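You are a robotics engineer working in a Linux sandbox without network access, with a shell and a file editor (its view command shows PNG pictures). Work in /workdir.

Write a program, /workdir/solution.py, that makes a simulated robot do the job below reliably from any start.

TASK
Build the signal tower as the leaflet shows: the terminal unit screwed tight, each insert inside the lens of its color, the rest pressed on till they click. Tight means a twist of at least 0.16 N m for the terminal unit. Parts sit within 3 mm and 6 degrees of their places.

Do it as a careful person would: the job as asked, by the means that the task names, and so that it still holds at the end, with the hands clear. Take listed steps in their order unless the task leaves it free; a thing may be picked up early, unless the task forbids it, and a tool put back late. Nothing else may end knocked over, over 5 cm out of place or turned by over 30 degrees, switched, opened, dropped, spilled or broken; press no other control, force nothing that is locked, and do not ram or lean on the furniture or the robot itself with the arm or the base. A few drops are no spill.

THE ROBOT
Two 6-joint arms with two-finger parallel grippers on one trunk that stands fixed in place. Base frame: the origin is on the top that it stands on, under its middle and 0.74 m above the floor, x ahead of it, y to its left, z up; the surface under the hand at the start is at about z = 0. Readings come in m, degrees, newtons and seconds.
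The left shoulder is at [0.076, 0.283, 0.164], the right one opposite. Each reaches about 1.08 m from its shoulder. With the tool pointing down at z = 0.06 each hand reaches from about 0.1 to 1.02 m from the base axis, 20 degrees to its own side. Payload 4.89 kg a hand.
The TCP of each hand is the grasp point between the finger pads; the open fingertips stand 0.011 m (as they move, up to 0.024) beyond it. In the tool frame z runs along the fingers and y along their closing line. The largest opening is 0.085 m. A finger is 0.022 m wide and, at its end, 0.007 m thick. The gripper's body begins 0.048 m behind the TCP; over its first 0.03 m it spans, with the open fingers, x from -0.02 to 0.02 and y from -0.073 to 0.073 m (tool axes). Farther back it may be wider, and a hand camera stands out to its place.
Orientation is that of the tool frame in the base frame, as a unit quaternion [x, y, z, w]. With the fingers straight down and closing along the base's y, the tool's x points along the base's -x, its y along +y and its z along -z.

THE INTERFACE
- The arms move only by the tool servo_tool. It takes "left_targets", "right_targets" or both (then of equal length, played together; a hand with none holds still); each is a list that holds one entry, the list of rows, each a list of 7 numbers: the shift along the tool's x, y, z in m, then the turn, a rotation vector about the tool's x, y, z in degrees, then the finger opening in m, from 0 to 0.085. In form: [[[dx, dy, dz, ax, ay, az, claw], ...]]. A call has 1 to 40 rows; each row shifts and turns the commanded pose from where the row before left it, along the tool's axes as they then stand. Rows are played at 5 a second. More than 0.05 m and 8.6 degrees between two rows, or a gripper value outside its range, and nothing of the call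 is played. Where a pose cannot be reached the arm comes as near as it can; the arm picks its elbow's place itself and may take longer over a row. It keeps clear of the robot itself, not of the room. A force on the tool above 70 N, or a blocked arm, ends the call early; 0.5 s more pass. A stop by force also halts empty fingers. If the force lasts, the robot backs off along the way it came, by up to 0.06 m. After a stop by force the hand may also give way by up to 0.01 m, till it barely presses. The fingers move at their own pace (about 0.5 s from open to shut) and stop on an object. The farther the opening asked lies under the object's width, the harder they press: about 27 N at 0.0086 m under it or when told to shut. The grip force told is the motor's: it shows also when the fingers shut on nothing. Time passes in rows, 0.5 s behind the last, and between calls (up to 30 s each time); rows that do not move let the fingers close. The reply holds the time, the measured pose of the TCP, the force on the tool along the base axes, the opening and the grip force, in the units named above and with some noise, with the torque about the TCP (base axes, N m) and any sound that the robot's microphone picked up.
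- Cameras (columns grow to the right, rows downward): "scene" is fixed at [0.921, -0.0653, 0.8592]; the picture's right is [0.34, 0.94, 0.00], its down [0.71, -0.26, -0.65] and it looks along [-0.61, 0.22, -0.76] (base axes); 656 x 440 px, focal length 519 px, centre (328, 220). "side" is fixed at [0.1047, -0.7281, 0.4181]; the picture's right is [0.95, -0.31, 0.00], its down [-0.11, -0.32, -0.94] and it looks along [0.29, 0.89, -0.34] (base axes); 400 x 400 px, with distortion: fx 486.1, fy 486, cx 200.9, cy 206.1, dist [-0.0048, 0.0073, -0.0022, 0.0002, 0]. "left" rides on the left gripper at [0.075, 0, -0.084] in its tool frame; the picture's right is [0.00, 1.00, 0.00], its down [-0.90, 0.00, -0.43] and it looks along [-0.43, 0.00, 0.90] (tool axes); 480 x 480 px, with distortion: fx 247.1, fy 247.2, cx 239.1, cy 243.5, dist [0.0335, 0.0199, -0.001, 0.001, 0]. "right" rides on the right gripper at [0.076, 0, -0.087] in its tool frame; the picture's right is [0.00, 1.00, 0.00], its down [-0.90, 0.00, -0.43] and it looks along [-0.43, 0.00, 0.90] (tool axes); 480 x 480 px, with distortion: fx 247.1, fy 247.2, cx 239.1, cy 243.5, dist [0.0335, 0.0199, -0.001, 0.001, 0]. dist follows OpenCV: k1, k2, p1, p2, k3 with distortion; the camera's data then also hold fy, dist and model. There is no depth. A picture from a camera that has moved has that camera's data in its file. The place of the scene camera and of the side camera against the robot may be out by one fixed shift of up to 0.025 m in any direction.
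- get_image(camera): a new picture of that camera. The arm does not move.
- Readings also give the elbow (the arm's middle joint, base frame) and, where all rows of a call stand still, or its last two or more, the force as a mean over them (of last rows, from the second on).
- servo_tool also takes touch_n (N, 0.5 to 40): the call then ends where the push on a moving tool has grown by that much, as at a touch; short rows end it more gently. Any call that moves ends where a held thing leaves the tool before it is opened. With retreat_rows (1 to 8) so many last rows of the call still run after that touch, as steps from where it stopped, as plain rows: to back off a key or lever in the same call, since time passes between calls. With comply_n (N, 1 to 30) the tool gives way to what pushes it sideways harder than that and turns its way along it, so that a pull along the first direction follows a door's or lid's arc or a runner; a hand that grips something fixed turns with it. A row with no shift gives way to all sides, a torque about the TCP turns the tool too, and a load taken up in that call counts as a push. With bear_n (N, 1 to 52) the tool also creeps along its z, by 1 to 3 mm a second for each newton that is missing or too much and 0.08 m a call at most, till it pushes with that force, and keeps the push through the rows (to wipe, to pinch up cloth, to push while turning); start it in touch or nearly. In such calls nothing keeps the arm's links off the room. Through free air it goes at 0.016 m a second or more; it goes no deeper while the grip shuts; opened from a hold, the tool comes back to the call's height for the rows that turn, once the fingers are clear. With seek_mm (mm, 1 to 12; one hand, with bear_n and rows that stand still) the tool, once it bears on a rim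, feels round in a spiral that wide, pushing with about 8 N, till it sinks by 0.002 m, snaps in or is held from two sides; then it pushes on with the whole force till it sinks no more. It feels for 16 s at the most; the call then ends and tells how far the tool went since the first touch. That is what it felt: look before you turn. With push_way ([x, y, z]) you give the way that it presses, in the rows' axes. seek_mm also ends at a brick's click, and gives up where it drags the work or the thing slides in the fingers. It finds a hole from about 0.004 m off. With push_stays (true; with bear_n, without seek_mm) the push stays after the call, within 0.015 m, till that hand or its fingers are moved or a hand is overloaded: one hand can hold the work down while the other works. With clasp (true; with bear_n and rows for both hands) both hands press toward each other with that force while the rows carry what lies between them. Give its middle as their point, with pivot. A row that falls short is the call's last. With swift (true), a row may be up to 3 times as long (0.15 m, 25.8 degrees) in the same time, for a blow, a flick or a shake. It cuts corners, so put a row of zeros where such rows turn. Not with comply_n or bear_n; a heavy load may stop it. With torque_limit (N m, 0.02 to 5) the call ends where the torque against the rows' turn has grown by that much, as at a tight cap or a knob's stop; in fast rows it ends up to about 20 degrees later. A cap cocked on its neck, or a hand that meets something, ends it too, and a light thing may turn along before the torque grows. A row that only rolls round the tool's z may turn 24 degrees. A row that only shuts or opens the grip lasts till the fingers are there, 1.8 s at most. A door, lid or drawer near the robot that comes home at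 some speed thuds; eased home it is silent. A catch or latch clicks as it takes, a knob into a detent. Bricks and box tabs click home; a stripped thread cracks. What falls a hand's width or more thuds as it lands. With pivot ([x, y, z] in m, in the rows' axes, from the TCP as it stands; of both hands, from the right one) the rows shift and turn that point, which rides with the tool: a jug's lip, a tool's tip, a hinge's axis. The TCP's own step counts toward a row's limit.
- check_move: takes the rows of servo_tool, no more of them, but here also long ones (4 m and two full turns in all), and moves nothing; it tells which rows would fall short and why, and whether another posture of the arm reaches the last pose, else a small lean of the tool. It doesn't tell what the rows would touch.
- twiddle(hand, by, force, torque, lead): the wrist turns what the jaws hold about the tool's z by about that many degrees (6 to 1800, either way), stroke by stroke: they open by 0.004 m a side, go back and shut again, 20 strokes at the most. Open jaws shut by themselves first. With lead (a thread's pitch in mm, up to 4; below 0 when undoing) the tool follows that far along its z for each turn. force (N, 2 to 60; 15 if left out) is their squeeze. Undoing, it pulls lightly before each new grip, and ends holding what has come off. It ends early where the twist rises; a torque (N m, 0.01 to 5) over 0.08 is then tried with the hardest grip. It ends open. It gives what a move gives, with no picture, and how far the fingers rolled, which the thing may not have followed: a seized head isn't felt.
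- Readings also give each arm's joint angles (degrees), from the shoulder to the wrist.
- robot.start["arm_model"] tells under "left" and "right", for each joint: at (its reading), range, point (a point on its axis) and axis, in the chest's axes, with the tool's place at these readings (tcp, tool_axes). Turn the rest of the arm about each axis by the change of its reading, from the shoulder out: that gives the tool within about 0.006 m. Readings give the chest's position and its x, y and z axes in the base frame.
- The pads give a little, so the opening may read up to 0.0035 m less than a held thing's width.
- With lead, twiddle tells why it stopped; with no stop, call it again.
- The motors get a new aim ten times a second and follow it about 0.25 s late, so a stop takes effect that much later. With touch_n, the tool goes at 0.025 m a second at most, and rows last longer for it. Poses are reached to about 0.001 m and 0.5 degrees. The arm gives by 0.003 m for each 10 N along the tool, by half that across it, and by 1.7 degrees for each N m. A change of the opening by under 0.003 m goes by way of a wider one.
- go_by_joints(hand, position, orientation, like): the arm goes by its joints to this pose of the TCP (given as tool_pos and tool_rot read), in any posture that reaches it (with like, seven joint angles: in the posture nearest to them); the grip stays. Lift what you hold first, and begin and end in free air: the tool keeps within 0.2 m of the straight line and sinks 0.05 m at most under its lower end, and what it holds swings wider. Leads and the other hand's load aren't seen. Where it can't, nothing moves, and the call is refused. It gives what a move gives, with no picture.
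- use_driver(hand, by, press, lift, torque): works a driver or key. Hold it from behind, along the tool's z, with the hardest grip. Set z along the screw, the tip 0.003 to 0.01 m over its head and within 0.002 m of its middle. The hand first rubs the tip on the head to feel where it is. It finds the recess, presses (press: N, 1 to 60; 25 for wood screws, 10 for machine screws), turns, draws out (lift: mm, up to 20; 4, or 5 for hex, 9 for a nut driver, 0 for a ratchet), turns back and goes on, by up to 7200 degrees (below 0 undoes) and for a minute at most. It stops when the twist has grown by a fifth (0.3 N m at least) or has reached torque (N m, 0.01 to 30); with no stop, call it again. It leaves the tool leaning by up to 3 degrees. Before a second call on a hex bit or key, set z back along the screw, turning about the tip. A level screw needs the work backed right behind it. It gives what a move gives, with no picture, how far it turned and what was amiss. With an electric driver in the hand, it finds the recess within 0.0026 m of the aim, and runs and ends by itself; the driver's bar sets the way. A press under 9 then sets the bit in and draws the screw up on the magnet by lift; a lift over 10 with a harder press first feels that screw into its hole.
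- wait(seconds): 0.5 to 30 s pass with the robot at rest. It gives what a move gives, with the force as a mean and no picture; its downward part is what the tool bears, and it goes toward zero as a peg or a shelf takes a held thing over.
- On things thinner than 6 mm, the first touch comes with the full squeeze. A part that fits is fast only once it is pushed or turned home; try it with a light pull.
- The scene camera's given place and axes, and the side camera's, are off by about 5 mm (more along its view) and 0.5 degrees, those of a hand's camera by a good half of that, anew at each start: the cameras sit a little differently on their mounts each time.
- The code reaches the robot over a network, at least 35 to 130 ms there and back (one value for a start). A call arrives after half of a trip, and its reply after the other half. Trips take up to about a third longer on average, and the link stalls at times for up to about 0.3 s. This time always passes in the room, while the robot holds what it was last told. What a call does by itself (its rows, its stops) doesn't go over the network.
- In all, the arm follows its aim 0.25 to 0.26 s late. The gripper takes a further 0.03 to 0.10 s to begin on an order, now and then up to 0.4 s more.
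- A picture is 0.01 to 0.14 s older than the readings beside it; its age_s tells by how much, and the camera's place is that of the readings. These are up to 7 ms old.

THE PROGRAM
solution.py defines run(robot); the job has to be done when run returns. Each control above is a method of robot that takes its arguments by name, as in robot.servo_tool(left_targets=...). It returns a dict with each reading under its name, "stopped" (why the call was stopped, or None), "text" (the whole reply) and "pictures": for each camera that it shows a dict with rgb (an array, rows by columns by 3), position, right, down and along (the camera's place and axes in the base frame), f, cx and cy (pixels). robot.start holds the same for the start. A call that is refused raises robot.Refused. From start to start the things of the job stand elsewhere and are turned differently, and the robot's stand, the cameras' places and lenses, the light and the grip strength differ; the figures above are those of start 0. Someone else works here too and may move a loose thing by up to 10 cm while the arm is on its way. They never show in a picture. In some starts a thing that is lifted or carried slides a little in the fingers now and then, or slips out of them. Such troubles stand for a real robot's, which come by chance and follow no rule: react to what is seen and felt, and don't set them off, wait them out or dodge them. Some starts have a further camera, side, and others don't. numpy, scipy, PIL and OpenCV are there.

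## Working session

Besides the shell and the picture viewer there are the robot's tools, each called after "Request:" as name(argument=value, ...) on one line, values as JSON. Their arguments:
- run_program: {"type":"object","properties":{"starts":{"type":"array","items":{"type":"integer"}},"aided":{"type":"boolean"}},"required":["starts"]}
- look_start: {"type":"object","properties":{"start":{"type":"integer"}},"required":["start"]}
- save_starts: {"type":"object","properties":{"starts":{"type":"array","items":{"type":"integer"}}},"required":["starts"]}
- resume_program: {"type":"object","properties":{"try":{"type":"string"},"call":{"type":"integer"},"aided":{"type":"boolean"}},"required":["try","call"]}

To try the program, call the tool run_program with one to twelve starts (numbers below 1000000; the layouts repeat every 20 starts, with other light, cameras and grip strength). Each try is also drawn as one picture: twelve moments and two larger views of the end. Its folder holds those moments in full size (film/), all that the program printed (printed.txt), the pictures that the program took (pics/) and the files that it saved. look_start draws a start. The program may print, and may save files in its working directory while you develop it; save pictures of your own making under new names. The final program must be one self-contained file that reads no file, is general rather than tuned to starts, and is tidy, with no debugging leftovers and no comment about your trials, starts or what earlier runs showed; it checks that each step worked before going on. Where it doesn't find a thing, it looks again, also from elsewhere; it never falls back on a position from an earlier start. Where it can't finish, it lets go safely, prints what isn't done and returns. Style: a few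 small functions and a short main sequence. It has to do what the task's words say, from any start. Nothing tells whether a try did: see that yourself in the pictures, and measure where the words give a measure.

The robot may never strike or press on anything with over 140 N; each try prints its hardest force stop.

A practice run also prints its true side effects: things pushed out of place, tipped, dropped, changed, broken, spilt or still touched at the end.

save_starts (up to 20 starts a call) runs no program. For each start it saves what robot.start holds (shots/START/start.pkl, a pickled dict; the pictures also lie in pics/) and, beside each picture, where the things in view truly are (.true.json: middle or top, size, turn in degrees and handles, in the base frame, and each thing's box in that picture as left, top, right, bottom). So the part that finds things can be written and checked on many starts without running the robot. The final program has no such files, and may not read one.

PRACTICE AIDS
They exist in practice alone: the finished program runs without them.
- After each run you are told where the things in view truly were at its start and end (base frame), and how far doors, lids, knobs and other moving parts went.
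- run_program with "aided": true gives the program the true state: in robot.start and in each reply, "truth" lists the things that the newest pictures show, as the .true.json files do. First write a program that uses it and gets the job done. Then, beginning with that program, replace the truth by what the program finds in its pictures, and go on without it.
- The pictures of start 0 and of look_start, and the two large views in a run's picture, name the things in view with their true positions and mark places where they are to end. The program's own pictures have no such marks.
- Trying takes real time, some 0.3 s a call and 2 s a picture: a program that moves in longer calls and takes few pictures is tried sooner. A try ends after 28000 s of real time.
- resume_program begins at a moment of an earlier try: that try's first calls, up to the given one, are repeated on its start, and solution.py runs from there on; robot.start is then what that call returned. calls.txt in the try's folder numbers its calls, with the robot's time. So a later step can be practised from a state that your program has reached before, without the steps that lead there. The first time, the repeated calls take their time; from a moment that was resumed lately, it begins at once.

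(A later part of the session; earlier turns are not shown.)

```bash
cd /workdir && cat src/e_arms.py src/f_task.py
```

```text
# ---------------------------------------------------------------- moving

OPEN, HOVER = 0.085, 0.075
OTHER = {'left': 'right', 'right': 'left'}


def raised(pose, by):
    return pose + [0, 0, by, 0, 0]


def level(pose, z):
    return raised(pose, z - pose[2])


def mirrored(hand, x, y, z, yaw, lean):
    """A pose of the left hand, or its mirror image for the right one."""
    side = np.sign(SHOULDERS[hand][1])
    return np.array([x, side * y, z, side * yaw, lean])


class Arms:
    """The two arms: one works while the other is parked behind."""

    def __init__(self, robot, bench):
        self.robot, self.bench, self.reply = robot, bench, robot.start
        self.hand, self.opening = 'left', OPEN
        self.mounts = {hand: np.zeros(6) for hand in OTHER}
        self.held = self.offset = self.angle = None  # the held part, its middle in the tool's frame, its lean in there

    def reading(self, name, hand=None):
        return self.reply[f'{hand or self.hand}_{name}']

    def pose(self, hand=None):
        axes = Rotation.from_quat(self.reading('tool_rot', hand)).as_matrix() @ DOWN
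        turns = np.arctan2([-axes[0, 1], axes[2, 0]], [axes[1, 1], axes[2, 2]])
        return np.r_[self.reading('tool_pos', hand), np.degrees(turns)]

    def balls(self, hand):
        return body(hand, self.pose(hand)[None], hand_balls(self.reading('width', hand)))[0][0]

    def blocks(self, hand, but=()):
        """Everything that this hand has to keep clear of, once it is the working one."""
        other = OTHER[hand]
        idle = self.balls(other) if hand == self.hand else body(other, mirrored(other, *PARKED)[None], hand_balls(OPEN))[0][0]
        own = np.r_[TRUNK[::2], FEET[other][-1:], idle[29::2]]
        return self.bench.blocks(but=[self.held, *but]) + [(x, y, 0, 0, 0, radius, z + radius) for x, y, z, radius in own]

    def look(self):
        view = View(self.robot.get_image(camera=self.hand)['pictures'][self.hand], self.mounts[self.hand])
        view.hide_balls(np.concatenate([TRUNK, *FEET.values(), self.balls(OTHER[self.hand]), self.balls(self.hand)[20 * bool(self.held):]]))
        return view

    def rows(self, poses):
        """The rows that lead from the measured pose through these poses."""
        places = np.r_[[self.reading('tool_pos')], np.array(poses)[:, :3]]
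        turns = Rotation.concatenate([Rotation.from_quat(self.reading('tool_rot')), Rotation.from_matrix(frame(np.array(poses)) @ DOWN)])
        shifts = turns[:-1].inv().apply(np.diff(places, axis=0))
        return np.c_[shifts, (turns[:-1].inv() * turns[1:]).as_rotvec(degrees=True), np.full(len(poses), self.opening)].tolist()

    def play(self, rows, **options):
        """Plays rows and tells whether something stopped them."""
        self.reply = self.robot.servo_tool(**{self.hand + '_targets': [rows]}, **options)
        stopped = self.reply['stopped']
        if self.held and stopped and not options:
            self.reply = self.robot.wait(seconds=0.5)
        if self.held and not self.holds(self.held):
            part, part.pose, self.held = self.held, None, None
            raise Trouble(f'the {part.name} slipped out of the fingers')
        return bool(stopped)

    def holds(self, part):
        return abs(self.reading('width') - 2 * part.radius) < 0.005

    def follow(self, poses):
        for first in range(0, len(poses), 40):
            if self.play(self.rows(poses[first:first + 40])):
                raise Trouble(f'the {self.hand} arm was stopped: {self.reply["stopped"]}')
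        if np.linalg.norm((self.pose() - poses[-1])[:3]) > 0.015:
            raise Trouble(f'the {self.hand} arm fell short')

    def straight(self, goal, step):
        change = goal - self.pose()
        change[3] = wrap(change[3])
        count = int(max(np.linalg.norm(change[:3]) / step, np.hypot(*change[3:]) / 6)) + 1
        return np.linspace(goal - change, goal, count + 1)[1:]

    def go(self, goal, step=0.025):
        self.follow(self.straight(goal, step))

    def feel(self, goal, force, step=0.002):
        """Goes slowly toward a pose and tells whether it met something with this force on the way."""
        return self.play(self.rows(self.straight(goal, step))[:40], touch_n=force)

    def grip(self, opening):
        self.opening = opening
        self.play([[0, 0, 0, 0, 0, 0, opening]])

    def load(self):
        """The balls of the hand with what it holds."""
        if not self.held:
            return hand_balls(max(self.opening, self.reading('width')))
        return np.r_[hand_balls(2 * self.held.radius), [[*self.offset, np.hypot(self.held.radius, self.held.height / 2)]]]

    def ways(self, goal):
        """Lists of corners that may lead to a goal: first plain ones, then ones with a detour."""
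        start = self.pose()
        direct = np.r_[[start], sweep(self.hand, start, goal, 10)]
        heights = np.arange(max(start[2], goal[2]), 0.52, 0.04)
        climbs = [level(direct[int(share * len(direct))], start[2]) for share in (0, 0.4, 0.7)]
        yield [[start, goal]] + [[start, at, level(at, z), level(goal, z), goal] for at in climbs for z in heights]
        draw = np.random.default_rng(0).uniform
        detours = draw([0.1, -0.5, 0.12, -180, 0], [0.5, 0.5, 0.48, 180, 0], (150, 5))
        yield [[start, level(start, max(at[2], start[2])), at, level(goal, max(at[2], goal[2])), goal] for at in detours]

    def path(self, corners, per_row=1):
        legs = [sweep(self.hand, a, b, per_row) for a, b in zip(corners, corners[1:]) if abs(a - b).max() > 1e-4]
        return np.concatenate([np.r_[leg, leg[-1:]] for leg in legs] or [corners[-1:]])

    def travel(self, goal, then=()):
        """Goes to a pose by a short, clear way, if from there the arm also reaches the further poses."""
        balls, blocks = self.load(), self.blocks(self.hand)
        for ways in self.ways(goal):
            costs = []
            for corners in ways:
                poses = self.path(corners, 2)
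                gaps = clearance(self.hand, poses, balls, blocks)
                height = poses[:, 2].sum() * (10 if self.held else 1)
                costs.append(len(poses) + height + 100 * (ramp(gaps, 0.025, 0) ** 2).sum() if gaps.min() > 0.001 else np.inf)
            for k in np.argsort(costs)[:min(3, np.isfinite(costs).sum())]:
                poses = self.path(ways[k])
                samples = poses[::-1][::len(poses) // 30 + 1][::-1]
                if 'fall short' not in self.robot.check_move(**{self.hand + '_targets': [self.rows([*samples, *then])]})['text']:
                    self.follow(poses)
                    return True
        return False

    def use(self, hand):
        """Parks the other arm and makes this one the working one."""
        if hand != self.hand:
            self.opening = OPEN
            if not self.travel(mirrored(self.hand, *PARKED)):
                raise Trouble(f'the {self.hand} arm finds no way out of the way')
            self.hand = hand

    def take(self, part):
        """Notes how a part sits in the hand."""
        tool = self.pose()
        self.held, self.offset = part, (part.pose - tool)[:3] @ frame(tool) @ DOWN * [1, 0, 1]
        self.angle = wrap(lean_toward(part.pose, tool[3]) - tool[4])

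    def held_pose(self):
        tool = self.pose()
        return tool + [*(frame(tool) @ DOWN @ self.offset), 0, self.angle]

    def carrying_to(self, pose):
        """The TCP's pose at which the held part has this pose."""
        tool = pose - [0, 0, 0, 0, self.angle]
        return tool - [*(frame(tool) @ DOWN @ self.offset), 0, 0]

    def release(self):
        part, part.pose, self.held = self.held, self.held_pose(), None
        self.grip(min(OPEN, 2 * part.radius + 0.024))


PARKED = (-0.251, 0.638, 0.38, 145, 0)


def lean_toward(pose, yaw):
    """The lean of a thing as seen in the upright plane of this yaw."""
    axis = frame(pose)[:, 2]
    return np.degrees(np.arctan2(-axis[0] * cos(yaw) - axis[1] * sin(yaw), axis[2]))


# ---------------------------------------------------------------- looking round

SURVEY = [(0.36, 0.3, 0.42, 0, 12), (0.34, -0.02, 0.42, 0, 12), (0.25, -0.22, 0.38, -90, 0), (0.25, 0.05, 0.38, -90, 0)]
CAMERA, SIGHT = np.array([0.075, 0, -0.084]), np.array([-0.43, 0, 0.9])


def looking_at(spot, yaw, lean, distance):
    pose = np.array([0, 0, 0, yaw, lean])
    return pose + [*(spot - frame(pose) @ DOWN @ (CAMERA + distance * SIGHT)), 0, 0]


def look_from(arms, poses):
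    """The views from those of these poses that the working arm can get to."""
    arms.opening = OPEN
    clear = clearance(arms.hand, np.array(poses), arms.load(), arms.blocks(arms.hand)) > 0.01
    return [arms.look() for pose in itertools.compress(poses, clear) if arms.travel(pose)]


def look_round(arms, spot, sights):
    """Views of a spot from several sides; sights: (yaw against the arm's heading, lean, distance)."""
    facing = heading(arms.hand, spot)
    return look_from(arms, [looking_at(spot, facing + yaw, lean, distance) for yaw, lean, distance in sights])


def survey(arms):
    return look_from(arms, [mirrored(arms.hand, *pose) for pose in SURVEY])


def screw_sightings(plate, view):
    """The screws of the base plate that a view shows: their places on the plate and their pixels."""
    screw = Thing('screw', turned((0, 5.4, DARK), (1.4, 4.5, DARK)))
    pose = fit(plate, plate.pose, [view], plate.freedom(plate.pose))
    for place in SCREWS / 1000:
        guess = level(pose, 0) + [*(frame(pose) @ place), 0, 0]
        seen = fit_finely(screw, guess, [view], np.multiply(SLIDE, 0.5))
        if view.shows(screw, seen) and quality(screw, seen, [view]) > 0.2 and abs(seen - guess).max() < 0.005:
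            yield view, place, view.project(seen[:3])


def calibrate(arms, views):
    """Finds how the working hand's camera sits on its mount, and with it the very middle of the base plate."""
    plate = arms.bench.plate
    sights = [(-150, 0, 0.24), (-90, 20, 0.25), (-30, 0, 0.22), (30, 25, 0.26), (90, 0, 0.22), (150, 15, 0.25)]
    views = views + look_round(arms, level(plate.pose, 0.02)[:3], sights)
    sightings = [sighting for view in views if view.shows(plate, plate.pose) for sighting in screw_sightings(plate, view)]
    if len(sightings) < 10:
        raise Trouble('the screws of the base plate are not seen well enough')

    def misses(x):
        for view in views:
            view.remount(x[:6])
        axes = frame(np.array([0, 0, 0, x[8], 0]))
        return np.r_[np.ravel([view.project(axes @ place + [*x[6:8], 0]) - pixel for view, place, pixel in sightings]), 30 * x[:6]]

    best = optimize.least_squares(misses, np.r_[np.zeros(6), plate.pose[[0, 1, 3]]], loss='soft_l1', f_scale=0.3, x_scale='jac')
    misses(best.x)
    arms.mounts[arms.hand], plate.pose[[0, 1, 3]] = best.x[:6], best.x[6:]
    return views


def explore(arms):
    """Finds everything on the bench, and calibrates both hand cameras."""
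    bench = arms.bench
    for arms.hand in ('left', 'right'):
        arms.go(level(arms.pose(), 0.4))
        if not arms.travel(mirrored(arms.hand, 0.36, 0.3, 0.4, 0, 0)):
            raise Trouble(f'the {arms.hand} arm finds no way back from where it starts')
    views = []
    for hand in ('left', 'right'):
        arms.use(hand)
        seen = survey(arms)
        if not views:
            bench.measure_mat(seen)
            if not (bench.find([bench.leaflet], seen, 0.14) and bench.find([bench.plate], seen, 0.07)):
                raise Trouble('the base plate and the leaflet are not both in sight')
        views += calibrate(arms, seen)
    bench.find([bench.stand], views, 0.035)
    bench.find(bench.parts, views)


def search(arms, near):
    """Looks for the missing parts: first round this spot, then all over the bench with either hand."""
    bench, views = arms.bench, []
    spot = np.array([*near[:2], 0.0])
    for stage in range(4):
        if stage == 2:
            arms.use(OTHER[arms.hand])
        views += survey(arms) if stage in (1, 2) else look_round(arms, spot, [(-100, 0, 0.42), (0, 0, 0.42), (100, 0, 0.42)])
        if views and bench.update(views):
            return
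    raise Trouble('not found: ' + ', '.join(part.name for part in bench.loose() if part.pose is None))


# ---------------------------------------------------------------- taking and setting down

def grasp_pose(part, yaw, lean):
    """The TCP's pose at which the pads take a part deeply, yet keep off its foot and off the bench."""
    pose = np.array([0, 0, 0, yaw, lean], float)
    axis, fingers = frame(part.pose)[:, 2], -frame(pose)[:, 2]
    across = fingers - (fingers @ axis) * axis
    depth = part.height / 2 - part.low - 0.011 * np.linalg.norm(across)
    tips = part.pose[:3] + np.sign(fingers @ axis - 1e-3) * depth * axis + 0.007 * across
    floor = part.pose[2] - part.resting(*part.pose[[0, 1, 3, 4]], 0)[2]
    tips[2] = max(tips[2], floor + 0.003 + 0.011 * abs(sin(lean)))
    return pose + [*(tips - fingertip(2 * part.radius) * fingers), 0, 0]


def column_gaps(hand, poses, balls, blocks):
    """The clearance of the way straight down to each of these poses."""
    column = np.concatenate([raised(poses, by) for by in np.linspace(0, HOVER, 4)])
    return clearance(hand, column, balls, blocks).reshape(4, -1).min(0)


def grasps(arms, part, extra=()):
    """The clear grasps of a part as (cost, hand, pose), the best first."""
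    if abs(sin(part.pose[4])) < 0.1:
        attitudes = itertools.product(range(0, 360, 15), (0, -15, 15, -30, 30))
    else:
        attitudes = itertools.product((part.pose[3], part.pose[3] + 180), np.arange(-60, 46, 7.5))
    poses = np.array([grasp_pose(part, yaw, lean) for yaw, lean in attitudes])
    angles = np.array([abs(wrap(lean_toward(part.pose, pose[3]) - pose[4])) for pose in poses])
    found = []
    for hand in OTHER:
        gaps = column_gaps(hand, poses, hand_balls(min(OPEN, 2 * part.radius + 0.024)), arms.blocks(hand, [part]) + list(extra))
        twist = abs(wrap(poses[:, 3] - heading(hand, part.pose[:3])))
        costs = (3 * ramp(gaps, 0.025, 0) ** 2 + (angles + abs(poses[:, 4])) / 30 + 5 * (angles > 61)
                 + twist / 300 + 0.6 * (hand != arms.hand))
        found += [(cost, hand, pose) for cost, gap, pose in zip(costs, gaps, poses) if gap > 0.003]
    return sorted(found, key=lambda grasp: grasp[0])


def hover_over(arms, part):
    """Brings an open hand over a part and returns the grasp that it is lined up for."""
    for _, hand, pose in grasps(arms, part)[:24:2]:
        arms.use(hand)
        arms.opening = OPEN
        if arms.travel(raised(pose, HOVER), then=[pose]):
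            return pose
    raise Trouble(f'no hand gets at the {part.name}')


def pick(arms, part):
    """Takes a part and lifts it, after a close look at where it is now."""
    bench = arms.bench
    for _ in range(4):
        grasp, was = hover_over(arms, part), part.pose
        view = arms.look()
        if not bench.update([view]):
            search(arms, was)
        elif part.pose is was:
            break
    else:
        raise Trouble(f'the {part.name} is never where it was seen')
    part.pose = fit_finely(part, was, [view.without(bench.known(but=[part]), bench.mat)], part.freedom(was))
    grasp = grasp_pose(part, grasp[3] + (part.pose - was)[3], grasp[4])
    arms.grip(min(OPEN, 2 * part.radius + 0.024))
    arms.go(raised(grasp, max(0.015, min(HOVER, 0.06 - part.low))))
    if arms.feel(grasp, 5, step=0.005) and arms.pose()[2] > grasp[2] + 0.003:
        raise Trouble(f'the fingers met something beside the {part.name}')
    arms.go(grasp)
    arms.grip(0.0)
    if not arms.holds(part):
        raise Trouble(f'the fingers missed the {part.name}')
    arms.take(part)
    arms.go(raised(grasp, HOVER))


def check_hold(arms):
    """Looks how the held part sits in the hand by now; returns the view."""
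    part, view, expected = arms.held, arms.look(), arms.held_pose()
    axes = frame(arms.pose()) @ DOWN
    steps = [[*(0.004 * axes @ way), 0, 0] for way in ([0.75, 0, 0.65], [-1.3, 0, 1.5])] + [TIP]
    part.pose = fit_finely(part, expected, [view], steps)
    change = part.pose - expected
    if np.linalg.norm(change[:3]) > 0.003 or abs(change[4]) > 4:
        arms.take(part)
    return view


def carry(arms, targets, ahead=0.0):
    """Carries the held part over the best of these poses, looks at it there, and returns that pose."""
    poses = np.array([arms.carrying_to(target) for target in targets])
    gaps = column_gaps(arms.hand, poses, hand_balls(min(OPEN, 2 * arms.held.radius + 0.024)), arms.blocks(arms.hand, arms.bench.built))
    turn = abs(wrap(poses[:, 3] - heading(arms.hand, poses[:, :3])) - wrap(arms.pose()[3] - heading(arms.hand, arms.pose()[:3])))
    costs = 3 * ramp(gaps, 0.04, 0) ** 2 + turn / 200 + np.linalg.norm((poses - arms.pose())[:, :2], axis=1)
    for k in [k for k in np.argsort(costs) if gaps[k] > 0.003][:12]:
        over = raised(poses[k], HOVER)
        if arms.travel(over + [ahead * cos(over[3]), ahead * sin(over[3]), 0, 0, 0], then=[over, poses[k]]):
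            return targets[k]
    raise Trouble(f'no way is clear for the {arms.held.name}')


def set_down(arms):
    """Sets the held part on a free spot that is easy to get at: upright if the hand can lean that far."""
    part, bench = arms.held, arms.bench
    lean = 0 if abs(arms.angle) < 50 else 90 * np.sign(arms.angle)
    spots = GRID[50:175:6, 125:325:6].reshape(-1, 3)
    others = bench.blocks(but=[part]) + [(*bench.plate.pose[:2], 0, 0, 0, 0.09, 0.25)]
    room = distance(np.c_[spots, 0 * spots[:, 0]], others + arms.blocks(arms.hand))
    spots = spots[np.argsort(np.linalg.norm(spots - arms.pose()[:3], axis=1) / 6 - np.minimum(room, 0.1))[:12]]
    target = carry(arms, [part.resting(x, y, yaw, lean, 0) for x, y, _ in spots for yaw in range(0, 360, 30)])
    check_hold(arms)
    arms.go(raised(arms.carrying_to(target), 0.02))
    arms.feel(raised(arms.carrying_to(target), -0.008), 3)
    arms.release()
    part.pose = part.resting(*part.pose[:2], target[3], lean, 0)
    arms.go(raised(arms.pose(), HOVER))


def make_room(arms, part):
    """Moves the parts away that would be in the way of this one, or out of reach once it is on the tower."""
    bench = arms.bench
    seat = bench.seat(part)
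    tower = [(*seat[:2], 0, 0, 0, 0.027, seat[2] + part.height / 2)]
    for other in bench.loose():
        if other is not part:
            options = grasps(arms, other, tower)
            if np.linalg.norm((other.pose - seat)[:2]) < 0.035 + other.radius or not options:
                pick(arms, other)
                set_down(arms)


# ---------------------------------------------------------------- building

def put_on(arms, part):
    """Fetches a part and brings it down on the tower till it bears."""
    bench = arms.bench
    pick(arms, part)
    while abs(arms.angle) > 62:
        set_down(arms)
        pick(arms, part)
    target = carry(arms, [bench.seat(part) + [0, 0, 0, yaw, 0] for yaw in range(0, 360, 15)], ahead=0.04)
    check_hold(arms)
    pose = arms.carrying_to(target)
    arms.go(raised(pose, HOVER))
    arms.go(raised(pose, 0.035))
    arms.go(raised(pose, 0.018), step=0.006)
    arms.feel(raised(pose, -0.006), 17 if part.rise and bench.built else 3.5)
    if arms.pose()[2] - pose[2] > (0.010 if not bench.built else 0.003):
        arms.go(raised(arms.pose(), HOVER))
        raise Trouble(f'the {part.name} does not go into its place')
    arms.release()


def top_height(arms, part, force):
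    """Presses on the top of a part on the tower with shut fingers; returns how far it stands over its seat."""
    seat = arms.bench.seat(part)
    home = np.array([*seat[:2], seat[2] + part.height / 2 + fingertip(0), arms.pose()[3], 0])
    arms.go(raised(arms.pose(), 0.05))
    arms.opening = 0.0
    arms.go(raised(home, 0.02))
    arms.feel(raised(home, -0.012), force)
    over = arms.pose()[2] - home[2]
    arms.go(raised(home, 0.03))
    return over


def screw_tight(arms, part):
    """Turns the terminal unit down its thread till it is tight."""
    part.pose = raised(arms.bench.seat(part), 0.006)
    arms.go(grasp_pose(part, arms.pose()[3], 0))
    for _ in range(5):
        arms.reply = arms.robot.twiddle(hand=arms.hand, by=540, force=15, torque=0.25, lead=2.0)
        if 'torque asked' in (arms.reply['stopped'] or ''):
            break
    arms.grip(OPEN)


def build(arms, part):
    """Does one step of the leaflet, and tries again after a new look if it goes wrong."""
    bench = arms.bench
    for _ in range(6):
        try:
            if any(loose.pose is None for loose in bench.loose()):
                search(arms, arms.pose())
            make_room(arms, part)
            put_on(arms, part)
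            if not bench.built:
                screw_tight(arms, part)
            if part.rise:
                if abs(top_height(arms, part, 15)) > 0.002:
                    part.pose = None
                    raise Trouble(f'the {part.name} is not home')
            else:
                arms.go(raised(arms.pose(), HOVER))
            part.pose = bench.seat(part)
            bench.built.append(part)
            return
        except Trouble as trouble:
            print(f'{trouble}; trying again')
            let_go(arms)
    raise Trouble(f'the {part.name} is not fitted')


def let_go(arms):
    """Leaves the working hand empty, open and lifted."""
    if arms.held:
        set_down(arms)
    else:
        arms.grip(OPEN)
        arms.go(raised(arms.pose(), 0.06))


def run(robot):
    bench = Bench()
    arms = Arms(robot, bench)
    try:
        explore(arms)
        for part in bench.parts:
            build(arms, part)
        print('The signal tower is built.')
    except Trouble as trouble:
        print(f'Stopped: {trouble}. Not fitted: {", ".join(part.name for part in bench.loose())}.')
    arms.opening = OPEN
    arms.travel(mirrored(arms.hand, 0.3, 0.35, 0.42, 0, 0))
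```

```bash
cd /workdir && cat dev/build.sh dev/hook.py dev/show.py dev/logs.py dev/mod.py; ls; ls runs 2>/dev/null | head -30
```

```text
#!/bin/bash
cd /workdir; if [ "$1" = final ]; then cat src/*.py > solution.py; else cat src/*.py dev/hook.py $1 > solution.py; fi; python3 -c "import ast;ast.parse(open('solution.py').read())"; wc -l solution.py


# ======== development hook ========
import pickle as _pickle, time as _time, traceback as _tb, os as _os
_LOG = []; _STATE = dict(truth=None, t=0.0)
_NAME = {'insert': 'led insert', 'lens': 'lens module', 'unit': 'terminal unit', 'buzzer': 'buzzer', 'cap': 'top cap', 'leaflet': 'leaflet', 'stand': 'lamp stand'}
def _say(*a): print(f"[{len(_LOG):3d} t={_STATE['t']:.0f}]", *a)
def _err(thing, pose=None):
    pose = thing.pose if pose is None else pose
    if pose is None: return 'None'
    ts = [t for t in _STATE['truth'] or [] if t['name'] == _NAME.get(thing.name.split()[-1])]
    txt = f"{np.round(pose[:3]*1000,1).tolist()}" + (f" yaw {pose[3]:.0f} lean {pose[4]:.1f}" if abs(pose[4]) > 0.5 else '')
    if not ts: return txt
    t = min(ts, key=lambda t: np.linalg.norm(t['centre'] - pose[:3]))
    return txt + f" err {np.round((pose[:3]-t['centre'])*1000,1).tolist()}" + (f" true tilt {t['tilt']}" if t['tilt'] else '')
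class _Spy:
    def __init__(s, robot): s._r, s.start, s.Refused = robot, robot.start, robot.Refused
    def __getattr__(s, name):
        def call(**kw):
            r = getattr(s._r, name)(**kw)
            _LOG.append((name, kw, r))
            if r.get('truth'): _STATE['truth'] = r['truth']
            if r.get('t') is not None: _STATE['t'] = r['t']
            extra = [l for l in r['text'].split('\n') if name not in ('get_image', 'check_move') and not l.startswith(('t:', 'left_', 'right_', 'chest', 'left joints', 'right joints', 'truth'))]
            if name == 'check_move' and 'every row' not in r['text']: _say('CHECK', r['text'][:230])
            h = kw.get('hand') or ('left' if 'left_targets' in kw else 'right')
            if extra or (name == 'servo_tool' and len(kw) > 1):
                _say(name, {k: v for k, v in kw.items() if 'targets' not in k}, np.round(np.array(r[h+'_tool_pos'])*1000, 1).tolist(), 'F', r[h+'_ft_force'], 'w', r[h+'_width'], [e[:150] for e in extra])
            _track(name, kw, r, h)
            return r
        return call
_TR = dict(rel=None, loose={})
def _track(name, kw, r, h):
    arms = _STATE.get('arms')
    if not arms or not r.get('truth') or name in ('get_image', 'check_move'): return
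    if arms.held:
        h = arms.hand; p = np.array(r[h+'_tool_pos']); R = Rotation.from_quat(r[h+'_tool_rot']).as_matrix()
        ts = [t for t in r['truth'] if t['name'] == _NAME[arms.held.name.split()[-1]]]
        if not ts: _say('    TRACK held part not in truth'); return
        t = min(ts, key=lambda t: np.linalg.norm(t['centre'] - p))
        rel = np.r_[(t['centre'] - p) @ R * 1000, t['tilt'] - abs(np.degrees(np.arccos(-R[2, 2])))]
        if _TR['rel'] is None: _TR['rel'] = rel
        if abs(rel - _TR['rel'])[:3].max() > 1.8 or abs(rel - _TR['rel'])[3] > 2.5:
            _say('    TRACK slide', arms.held.name, np.round(_TR['rel'], 1), '->', np.round(rel, 1), 'tcp', np.round(p*1000), kw.get('touch_n', '')); _TR['rel'] = rel
    else: _TR['rel'] = None
_init = Arms.__init__
def _init2(s, *a): _init(s, *a); _STATE['arms'] = s
Arms.__init__ = _init2
def _wrap(owner, name, after):
    f = owner[name] if isinstance(owner, dict) else getattr(owner, name)
    def g(*a, **k):
        before = after(a, None, True)
        r = f(*a, **k); after(a, (r, before), False); return r
    owner.__setitem__(name, g) if isinstance(owner, dict) else setattr(owner, name, g)
def _find(a, r, pre):
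    if pre: return list(a[1]), _time.process_time()
    for t in r[1][0]: _say('  find', t.name, _err(t))
def _cal(a, r, pre):
    if not pre: m = a[0].mounts[a[0].hand]; _say('CAL', a[0].hand, len(r[0]), np.round(m[:3]*1000, 1), np.round(np.degrees(m[3:]), 2), np.round(a[0].bench.plate.pose*[1000, 1000, 1000, 1, 1], 2))
def _fine(a, r, pre):
    if not pre and isinstance(a[0], Part): _say('  fine', a[0].name, _err(a[0], r[0]), 'moved', np.round((r[0]-a[1])*[1000, 1000, 1000, 1, 1], 1).tolist(), 'q %.2f' % quality(a[0], r[0], a[2]))
def _step(tag):
    def f(a, r, pre):
        if pre: _say(tag, *[x.name for x in a[1:] if isinstance(x, Thing)], a[0].hand)
        elif tag in ('hover', 'top') : _say(' ', tag, '->', a[0].hand, np.round(r[0], 4))
    return f
_wrap(Bench, 'find', _find); _wrap(globals(), 'calibrate', _cal); _wrap(globals(), 'fit_finely', _fine)
for _n, _t in (('build', '=== BUILD'), ('search', 'SEARCH'), ('set_down', 'SETDOWN'), ('hover_over', 'hover'), ('top_height', 'top')):
    if _n in globals(): _wrap(globals(), _n, _step(_t))
_run = run
def run(robot):
    np.set_printoptions(suppress=True, linewidth=200)
    try: _run(_Spy(robot))
    except Exception: print(_tb.format_exc()); raise
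    finally:
        print('cpu', round(_time.process_time(), 1))
        if not _os.environ.get('NOLOG'): _pickle.dump(dict(start=robot.start, log=_LOG), open('log.pkl', 'wb'))
import sys; sys.path.insert(0,'/workdir/dev')
from logs import *
from scipy.spatial.transform import Rotation
run,s,a,b=map(int,sys.argv[1:5]); key=sys.argv[5]
d,P=load(run,s); hand='right'
for k in range(a-1,b):
    name,kw,r=d['log'][k]
    if name in('check_move',): continue
    if name=='get_image': print(k+1,'image'); continue
    hand=kw.get('hand') or ('left' if 'left_targets' in kw else 'right' if 'right_targets' in kw else hand)
    p=np.array(r[hand+'_tool_pos']); R=Rotation.from_quat(r[hand+'_tool_rot']).as_matrix()@np.diag([-1,1,-1.])
    ts=[t for t in r.get('truth') or [] if key in t['name']]
    t=min(ts,key=lambda t:np.linalg.norm(t['centre']-p)) if ts else None
    ex=[l[:40] for l in r['text'].split('\n') if l.startswith(('heard','stopped','the '))]
    print(k+1,name[:5],hand[0],len(kw.get(hand+'_targets',[[]])[0]),{a:b for a,b in kw.items() if 'targ' not in a},np.round(p*1000,1).tolist(),'y%.1f l%.1f r%.1f'%(np.degrees(np.arctan2(-R[0,1],R[1,1])),np.degrees(np.arctan2(R[2,0],R[2,2])),np.degrees(R[2,1])),'F',r[hand+'_ft_force'],'w',r[hand+'_width'],t and (np.round(np.array(t['centre'])*1000).astype(int).tolist(),t['tilt']),ex or '')
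import pickle, glob, numpy as np
def load(run, s):
    d=pickle.load(open(f'/workdir/runs/{run:03d}_start{s}/log.pkl','rb'))
    last=d['start']; out=[]
    for k,(name,kw,r) in enumerate(d['log']):
        if 'left_tool_pos' in r and r['left_tool_pos'] is not None: last=r
        if name=='get_image': out.append(dict(k=k+1,hand=kw['camera'],pic=r['pictures'][kw['camera']],read=last,truth=r.get('truth')))
    return d,out
import re
def mounts(run,s):
    M={}
    for l in open(f'/workdir/runs/{run:03d}_start{s}/printed.txt'):
        m=re.search(r'CAL (\w+) \d+ \[(.*?)\] \[(.*?)\]',l)
        if m: M[m[1]]=np.r_[np.array(m[2].split(),float)/1000,np.radians(np.array(m[3].split(),float))]
    return M
def steps(run,s):
    """call number -> name of the part being built"""
    out=[]
    for l in open(f'/workdir/runs/{run:03d}_start{s}/printed.txt'):
        m=re.match(r'\[\s*(\d+) t=\d+\] hover (.*) (left|right)$',l.strip())
        if m: out.append((int(m[1]),m[2]))
    return out
import glob
exec(''.join(open(f).read() for f in sorted(glob.glob('/workdir/src/*.py'))), globals())
PAL=np.array([[0,0,0],[40,40,40],[170,170,170],[110,110,110],[255,255,255],[255,0,0],[255,170,0],[0,200,0],[255,0,255]],float)
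def classimg(v):
    e=(v.evidence.astype(float)+100)/200
    im=(1-e[...,ANY,None])*np.array([60,110,200.])+sum(e[...,k,None]*PAL[k] for k in (DARK,LIGHT,RED,AMBER,GREEN))+e[...,WHITE,None]*85
    im[~v.usable]*=0.5
    return np.clip(im,0,255).astype(np.uint8)
def overlay(v,things,img=None,scale=1,col=(255,255,0)):
    im=cv2.resize((v.rgb if img is None else img),None,fx=scale,fy=scale,interpolation=cv2.INTER_CUBIC)
    for t,p in things:
        if p is None: continue
        px=(v.project(t.corners@frame(p).T+p[:3])+0.5)*scale-0.5
        for q in px:
            cv2.polylines(im,[cv2.convexHull(np.round(q*16).astype(np.int32))],True,col,1,cv2.LINE_AA,4)
    return im
def sheet(ims,cols,out):
    H=max(i.shape[0] for i in ims); W=max(i.shape[1] for i in ims)
    ims=[cv2.copyMakeBorder(i,0,H-i.shape[0],0,W-i.shape[1],0) for i in ims]
    while len(ims)%cols: ims.append(np.zeros_like(ims[0]))
    cv2.imwrite(out,np.vstack([np.hstack(ims[k:k+cols]) for k in range(0,len(ims),cols)])[:,:,::-1])
def pose_of(r,h):
    R=Rotation.from_quat(r[h+'_tool_rot']).as_matrix()@DOWN
    yaw=np.degrees(np.arctan2(-R[0,1],R[1,1])); lean=np.degrees(np.arctan2(R[2,0],R[2,2]))
    return np.r_[r[h+'_tool_pos'],yaw,lean]
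def view_of(e,mount=np.zeros(6)):
    v=View(e['pic'],mount)
    v.hide_balls(np.concatenate([TRUNK,*FEET.values()]+[body(h,pose_of(e['read'],h)[None],hand_balls(e['read'][h+'_width']))[0][0] for h in SHOULDERS]))
    return v
dev
pics
runs
shots
solution.py
src
start0
tmp
002_start0
003_start0
004_start0
005_start0
006_start0
007_start0
008_start0
009_start0
010_start0
011_start0
012_start0
012_start1
012_start2
012_start3
012_start4
012_start5
012_start6
012_start7
012_start8
012_start9
013_start10
013_start11
013_start12
013_start13
013_start14
013_start15
013_start16
013_start17
013_start18
013_start19
```

```bash
cd /workdir && cp -r src tmp/src_v1 && cat dev/exp3.py && ls runs | tail -30 && du -sh runs && df -h /workdir && cat runs/015_start0/printed.txt | cut -c1-220 | head -120
```

```text
def run(robot):
    np.set_printoptions(suppress=True, linewidth=200, precision=1)
    bench = Bench(); arms = Arms(robot, bench)
    out = open('out.txt', 'w')
    bench.mat = np.array([-0.1, -0.7]), np.array([0.79, 0.7])
    bench.leaflet.pose = np.array([0.569, 0.498, 0.133, 12, 0]); bench.plate.pose = np.array([0.31, 0.15, 0.022, 0, 0]); bench.stand.pose = np.array([0.38, 0.44, 0.006, 0, 0])
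    for part, xy in zip(bench.parts, [(0.137, 0.122), (0.435, 0.139), (0.434, -0.265), (0.392, 0.283), (0.338, -0.165), (0.345, 0.268), (0.412, 0.212), (0.265, 0.322), (0.323, 0.027)]):
        part.pose = part.resting(*xy, 0, 0, 0)
    def say(tag, part):
        r = arms.reply; h = arms.hand; p = arms.pose()
        t = min((t for t in r['truth'] if t['name'].split()[-1] == part.name.split()[-1].replace('lens', 'module')), key=lambda t: np.linalg.norm(t['centre'] - p[:3]))
        print(tag, 't', r['t'], np.round(p*[1000,1000,1000,1,1],1), r[h+'_ft_force'], r[h+'_width'], [l[:260] for l in r['text'].split('\n') if not l.startswith(('t:','left','right','chest'))], np.round((t['centre'] - bench.seat(part)[:3])*1000, 1), t['tilt'], file=out, flush=True)
    def line_up(goal):
        arms.go(raised(goal, 0.008)); arms.go(goal, 0.0015); arms.go(goal)
    def seek(force, mm=6):
        arms.play([[0, 0, 0, 0, 0, 0, arms.opening]] * 2, bear_n=force, seek_mm=mm)
    arms.go(level(arms.pose(), 0.4)); arms.use('right')
    for part in bench.parts[:3]:
        pick(arms, part)
        target = carry(arms, [bench.seat(part) + [0, 0, 0, yaw, 0] for yaw in range(0, 360, 15)])
        arms.look()
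        pose = arms.carrying_to(target)
        force = 16 if 'lens' in part.name else 8
        for off in ((0.0045, 0), (0, -0.0035), (0.002, 0.001), (0, 0)):
            p = pose + [*off, 0, 0, 0]
            line_up(raised(p, 0.02)); arms.feel(raised(p, -0.006), 6); say(f'{part.name} {off} feel', part)
            seek(force); say('   seek', part)
            if 'lens' in part.name:
                for k in range(14):
                    arms.play([[0, 0, -0.0005, 0, 0, 0, 0]] * 2); say('      pull', part)
                    if 'pop' in arms.reply['text']: break
                if off[0] == 0.002:
                    for k in range(16):
                        arms.play([[0, 0, 0.0005, 0, 0, 0, 0]] * 2); say('      push', part)
                        if 'snap' in arms.reply['text']: break
            if any(off): arms.go(raised(arms.pose(), 0.02), 0.004); say('   up', part)
        arms.release(); say('   released', part)
        if not bench.built: screw_tight(arms, part); say('   screwed', part)
        over = top_height(arms, part, 15 if part.rise else 4); say(f'   top {over:.4f}', part)
        part.pose = bench.seat(part); bench.built.append(part)
    print(open('out.txt').read()[-100:])
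012_start6
012_start7
012_start8
012_start9
013_start10
013_start11
013_start12
013_start13
013_start14
013_start15
013_start16
013_start17
013_start18
013_start19
014_start0
014_start3
015_start0
015_start1
015_start2
015_start3
015_start4
015_start5
015_start6
015_start7
015_start8
015_start9
016_start1
017_start2
018_start0
018_start20
965M	runs
Filesystem      Size  Used Avail Use% Mounted on
/dev/vda        252G  2.6G   79G   4% /
[ 20 t=25]   find leaflet [565.7, 487.9, 132.5]
[ 20 t=25]   find base plate [308.5, 149.9, 22.0]
[ 38 t=47] CAL left 10 [-0.1  3.9 -7.7] [-0.1   0.3   0.11] [309.76 150.15  22.    -0.08   0.  ]
[ 70 t=96] CAL right 10 [ 0.8  2.5 -0.8] [ 0.19  0.2  -0.04] [309.42 149.58  22.     0.11   0.  ]
[ 70 t=96]   find lamp stand [379.0, 437.0, 6.0] err [-1.0, -3.0, 0.0]
[ 70 t=96]   find terminal unit [138.0, 122.8, 21.5] err [1.0, 0.8, -0.5]
[ 70 t=96]   find green insert [432.9, 139.3, 15.5] err [-2.1, 0.3, -0.5]
[ 70 t=96]   find green lens [433.6, -264.3, 25.5] err [-0.4, 0.7, -0.5]
[ 70 t=96]   find amber insert [390.6, 281.6, 15.5] err [-1.4, -1.4, -0.5]
[ 70 t=96]   find amber lens [337.5, -164.3, 25.5] err [-0.5, 0.7, -0.5]
[ 70 t=96]   find red insert [343.4, 266.9, 15.5] err [-1.6, -1.1, -0.5]
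[ 70 t=96]   find red lens [410.4, 211.6, 25.5] err [-1.6, -0.4, -0.5]
[ 70 t=96]   find buzzer [264.7, 319.6, 18.5] err [-0.3, -2.4, -0.5]
[ 70 t=96]   find top cap [322.3, 28.9, 10.0] err [-0.7, 1.9, 0.0]
[ 70 t=96] === BUILD terminal unit right
[ 70 t=96] hover terminal unit right
[ 72 t=130]   hover -> right [ 0.138   0.1228  0.0277 75.      0.    ]
[ 73 t=130]   fine terminal unit [136.5, 121.3, 21.5] err [-0.5, -0.7, -0.5] moved [-1.5, -1.5, 0.0, 0.0, 0.0] q 0.68
[ 76 t=135] servo_tool {'touch_n': 5} [135.1, 120.9, 27.6] F [-0.6, 0.5, -0.2] w 0.0773 []
solution.py:1019: RuntimeWarning: invalid value encountered in arccos
  rel = np.r_[(t['centre'] - p) @ R * 1000, t['tilt'] - abs(np.degrees(np.arccos(-R[2, 2])))]
[ 86 t=147] servo_tool {'touch_n': 3.5} [309.9, 149.4, 64.5] F [0.6, 1.0, -0.3] w 0.0534 ["stopped in row 8 (right hand): the force on the tool changed by as much as was asked; the commanded pose now lies on the row's li
[ 89 t=178] twiddle {'hand': 'right', 'by': 540, 'force': 15, 'torque': 0.25, 'lead': 2.0} [310.0, 149.7, 61.3] F [0.3, 0.9, 0.4] w 0.0679 ['fingers rolled: 540.0', 'strokes: 4']
[ 90 t=223] twiddle {'hand': 'right', 'by': 540, 'force': 15, 'torque': 0.25, 'lead': 2.0} [310.4, 149.7, 60.4] F [0.7, -0.1, 0.9] w 0.0669 ['fingers rolled: 494.0', 'strokes: 5', 'stopped: the twist at the wrist rose to
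[ 91 t=224] top terminal unit right
[ 94 t=230] servo_tool {'touch_n': 15} [309.0, 150.1, 97.1] F [0.1, -1.1, 1.2] w 0.0 ["stopped in row 16 (right hand): the force on the tool changed by as much as was asked; the commanded pose now lies on the row's line,
[ 95 t=231]   top -> right 0.0001
[ 95 t=231] === BUILD green insert right
[ 95 t=231] hover green insert right
[ 97 t=236]   hover -> right [ 0.4329  0.1393  0.034  90.      0.    ]
[ 98 t=236]   fine green insert [434.4, 138.5, 15.5] err [-0.6, -0.5, -0.5] moved [1.5, -0.8, 0.0, 0.0, 0.0] q 0.88
[101 t=241] servo_tool {'touch_n': 5} [434.3, 138.9, 33.3] F [0.9, -0.6, 0.1] w 0.0428 []
[111 t=253] servo_tool {'touch_n': 3.5} [309.6, 150.1, 100.5] F [-0.9, -0.2, 0.8] w 0.0188 ["stopped in row 11 (right hand): the force on the tool changed by as much as was asked; the commanded pose now lies on the row's
[113 t=255] === BUILD green lens right
[113 t=255] hover green lens right
[115 t=260]   hover -> right [ 0.4336 -0.2643  0.0357  0.      0.    ]
[116 t=260]   fine green lens [433.7, -265.4, 25.5] err [-0.3, -0.4, -0.5] moved [0.1, -1.2, 0.0, 0.0, 0.0] q 0.81
[119 t=265] servo_tool {'touch_n': 5} [434.0, -265.7, 35.1] F [-0.1, 0.3, 0.7] w 0.0772 []
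the fingers missed the green lens; trying again
[123 t=270] hover green lens right
[125 t=272]   hover -> right [ 0.4337 -0.2654  0.0357  0.      0.    ]
[126 t=272]   find green lens [462.4, -354.4, 25.5] err [0.4, 0.6, -0.5]
[126 t=272] hover green lens right
[128 t=275]   hover -> right [  0.4624  -0.3544   0.0357 345.       0.    ]
[129 t=275]   fine green lens [462.0, -355.5, 25.5] err [-0.0, -0.5, -0.5] moved [-0.4, -1.1, 0.0, 0.0, 0.0] q 0.80
[132 t=280] servo_tool {'touch_n': 5} [460.9, -355.4, 36.7] F [-0.2, -1.1, 0.1] w 0.0766 []
[142 t=296] servo_tool {'touch_n': 17} [310.0, 149.9, 101.6] F [-2.7, -3.5, 9.8] w 0.0539 ['heard: snap']
[143 t=297] top green lens right
[146 t=304] servo_tool {'touch_n': 15} [309.1, 150.4, 141.2] F [-0.9, 0.2, 0.4] w 0.0001 ["stopped in row 16 (right hand): the force on the tool changed by as much as was asked; the commanded pose now lies on the row's l
[147 t=304]   top -> right 0.0002
[147 t=304] === BUILD amber insert right
[147 t=304] hover amber insert right
[149 t=307]   hover -> right [ 0.3906  0.2816  0.034  60.      0.    ]
[150 t=307]   fine amber insert [391.7, 282.2, 15.5] err [-0.3, -0.8, -0.5] moved [1.0, 0.7, 0.0, 0.0, 0.0] q 0.77
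[153 t=313] servo_tool {'touch_n': 5} [392.2, 281.2, 34.8] F [1.0, 0.0, -0.5] w 0.0428 []
[163 t=325] servo_tool {'touch_n': 3.5} [308.9, 148.2, 143.9] F [0.2, 0.2, 0.4] w 0.0188 ["stopped in row 12 (right hand): the force on the tool changed by as much as was asked; the commanded pose now lies on the row's l
[165 t=327] === BUILD amber lens right
[165 t=327] hover amber lens right
[167 t=331]   hover -> right [ 0.3375 -0.1643  0.0357 15.      0.    ]
[168 t=331]   fine amber lens [338.4, -165.0, 25.5] err [0.4, -0.0, -0.5] moved [0.9, -0.7, 0.0, 0.0, 0.0] q 0.74
[171 t=336] servo_tool {'touch_n': 5} [339.0, -164.5, 36.1] F [-0.1, 0.4, -0.1] w 0.0766 []
[181 t=349] servo_tool {'touch_n': 17} [309.3, 149.2, 146.8] F [-0.3, 1.7, 10.8] w 0.0532 ['heard: snap']
[182 t=351] top amber lens right
[185 t=357] servo_tool {'touch_n': 15} [310.6, 149.3, 185.1] F [0.0, -1.9, 1.0] w 0.0001 ["stopped in row 15 (right hand): the force on the tool changed by as much as was asked; the commanded pose now lies on the row's l
[186 t=358]   top -> right 0.0001
[186 t=358] === BUILD red insert right
[186 t=358] hover red insert right
[188 t=361]   hover -> right [0.3434 0.2669 0.034  0.     0.    ]
[189 t=361]   fine red insert [344.5, 267.5, 15.5] err [-0.5, -0.5, -0.5] moved [1.2, 0.6, 0.0, 0.0, 0.0] q 0.84
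[192 t=367] servo_tool {'touch_n': 5} [344.3, 268.0, 34.3] F [-0.1, 0.3, -0.1] w 0.0429 []
[202 t=379] servo_tool {'touch_n': 3.5} [309.3, 149.5, 188.1] F [-0.7, 0.0, 0.6] w 0.0188 ["stopped in row 12 (right hand): the force on the tool changed by as much as was asked; the commanded pose now lies on the row's 
[204 t=382] === BUILD red lens right
[204 t=382] hover red lens right
[206 t=385]   hover -> right [ 0.4104  0.2116  0.0357 75.      0.    ]
[207 t=385]   fine red lens [412.2, 212.4, 25.5] err [0.2, 0.4, -0.5] moved [1.8, 0.7, 0.0, 0.0, 0.0] q 0.85
[210 t=390] servo_tool {'touch_n': 5} [412.1, 211.9, 35.7] F [0.1, 0.4, -0.1] w 0.0771 []
[220 t=403] servo_tool {'touch_n': 17} [309.9, 149.5, 189.8] F [-0.2, 1.0, 14.5] w 0.0529 ['heard: snap']
[221 t=405] top red lens right
[224 t=411] servo_tool {'touch_n': 15} [309.4, 150.8, 229.0] F [-0.1, -0.4, 1.6] w 0.0 ["stopped in row 15 (right hand): the force on the tool changed by as much as was asked; the commanded pose now lies on the row's lin
[225 t=412]   top -> right 0.0
[225 t=412] === BUILD buzzer right
[225 t=412] hover buzzer right
[227 t=415]   hover -> right [  0.2664   0.3227   0.0278  60.     -15.    ]
[228 t=415]   fine buzzer [264.8, 320.4, 18.5] err [-0.2, -1.6, -0.5] moved [0.1, 0.8, 0.0, 0.0, 0.0] q 0.90
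[231 t=420] servo_tool {'touch_n': 5} [267.1, 324.3, 29.2] F [-0.9, -0.4, 0.5] w 0.0773 []
[241 t=433] servo_tool {'touch_n': 17} [311.4, 152.5, 225.9] F [-1.5, -2.5, 15.2] w 0.0525 ['heard: snap']
[242 t=434] top buzzer right
[245 t=440] servo_tool {'touch_n': 15} [309.7, 150.3, 259.3] F [0.3, 0.1, 1.7] w 0.0001 ["stopped in row 15 (right hand): the force on the tool changed by as much as was asked; the commanded pose now lies on the row's li
[246 t=441]   top -> right 0.0003
[246 t=441] === BUILD top cap right
[246 t=441] hover top cap right
[248 t=444]   hover -> right [ 0.3223  0.0289  0.0237 45.      0.    ]
[249 t=444]   fine top cap [322.4, 26.5, 10.0] err [-0.6, -0.5, 0.0] moved [0.1, -2.4, 0.0, 0.0, 0.0] q 0.94
[252 t=449] servo_tool {'touch_n': 5} [322.7, 24.7, 24.8] F [1.0, 0.4, 0.0] w 0.0774 []
[262 t=463] servo_tool {'touch_n': 17} [309.1, 149.0, 251.9] F [0.9, -0.4, 12.5] w 0.0537 ['heard: snap']
[263 t=464] top top cap right
[266 t=470] servo_tool {'touch_n': 15} [309.8, 150.5, 272.0] F [0.6, -0.3, 1.0] w 0.0001 ["stopped in row 15 (right hand): the force on the tool changed by as much as was asked; the commanded pose now lies on the row's l
[267 t=471]   top -> right 0.0
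The signal tower is built.
cpu 60.8
```

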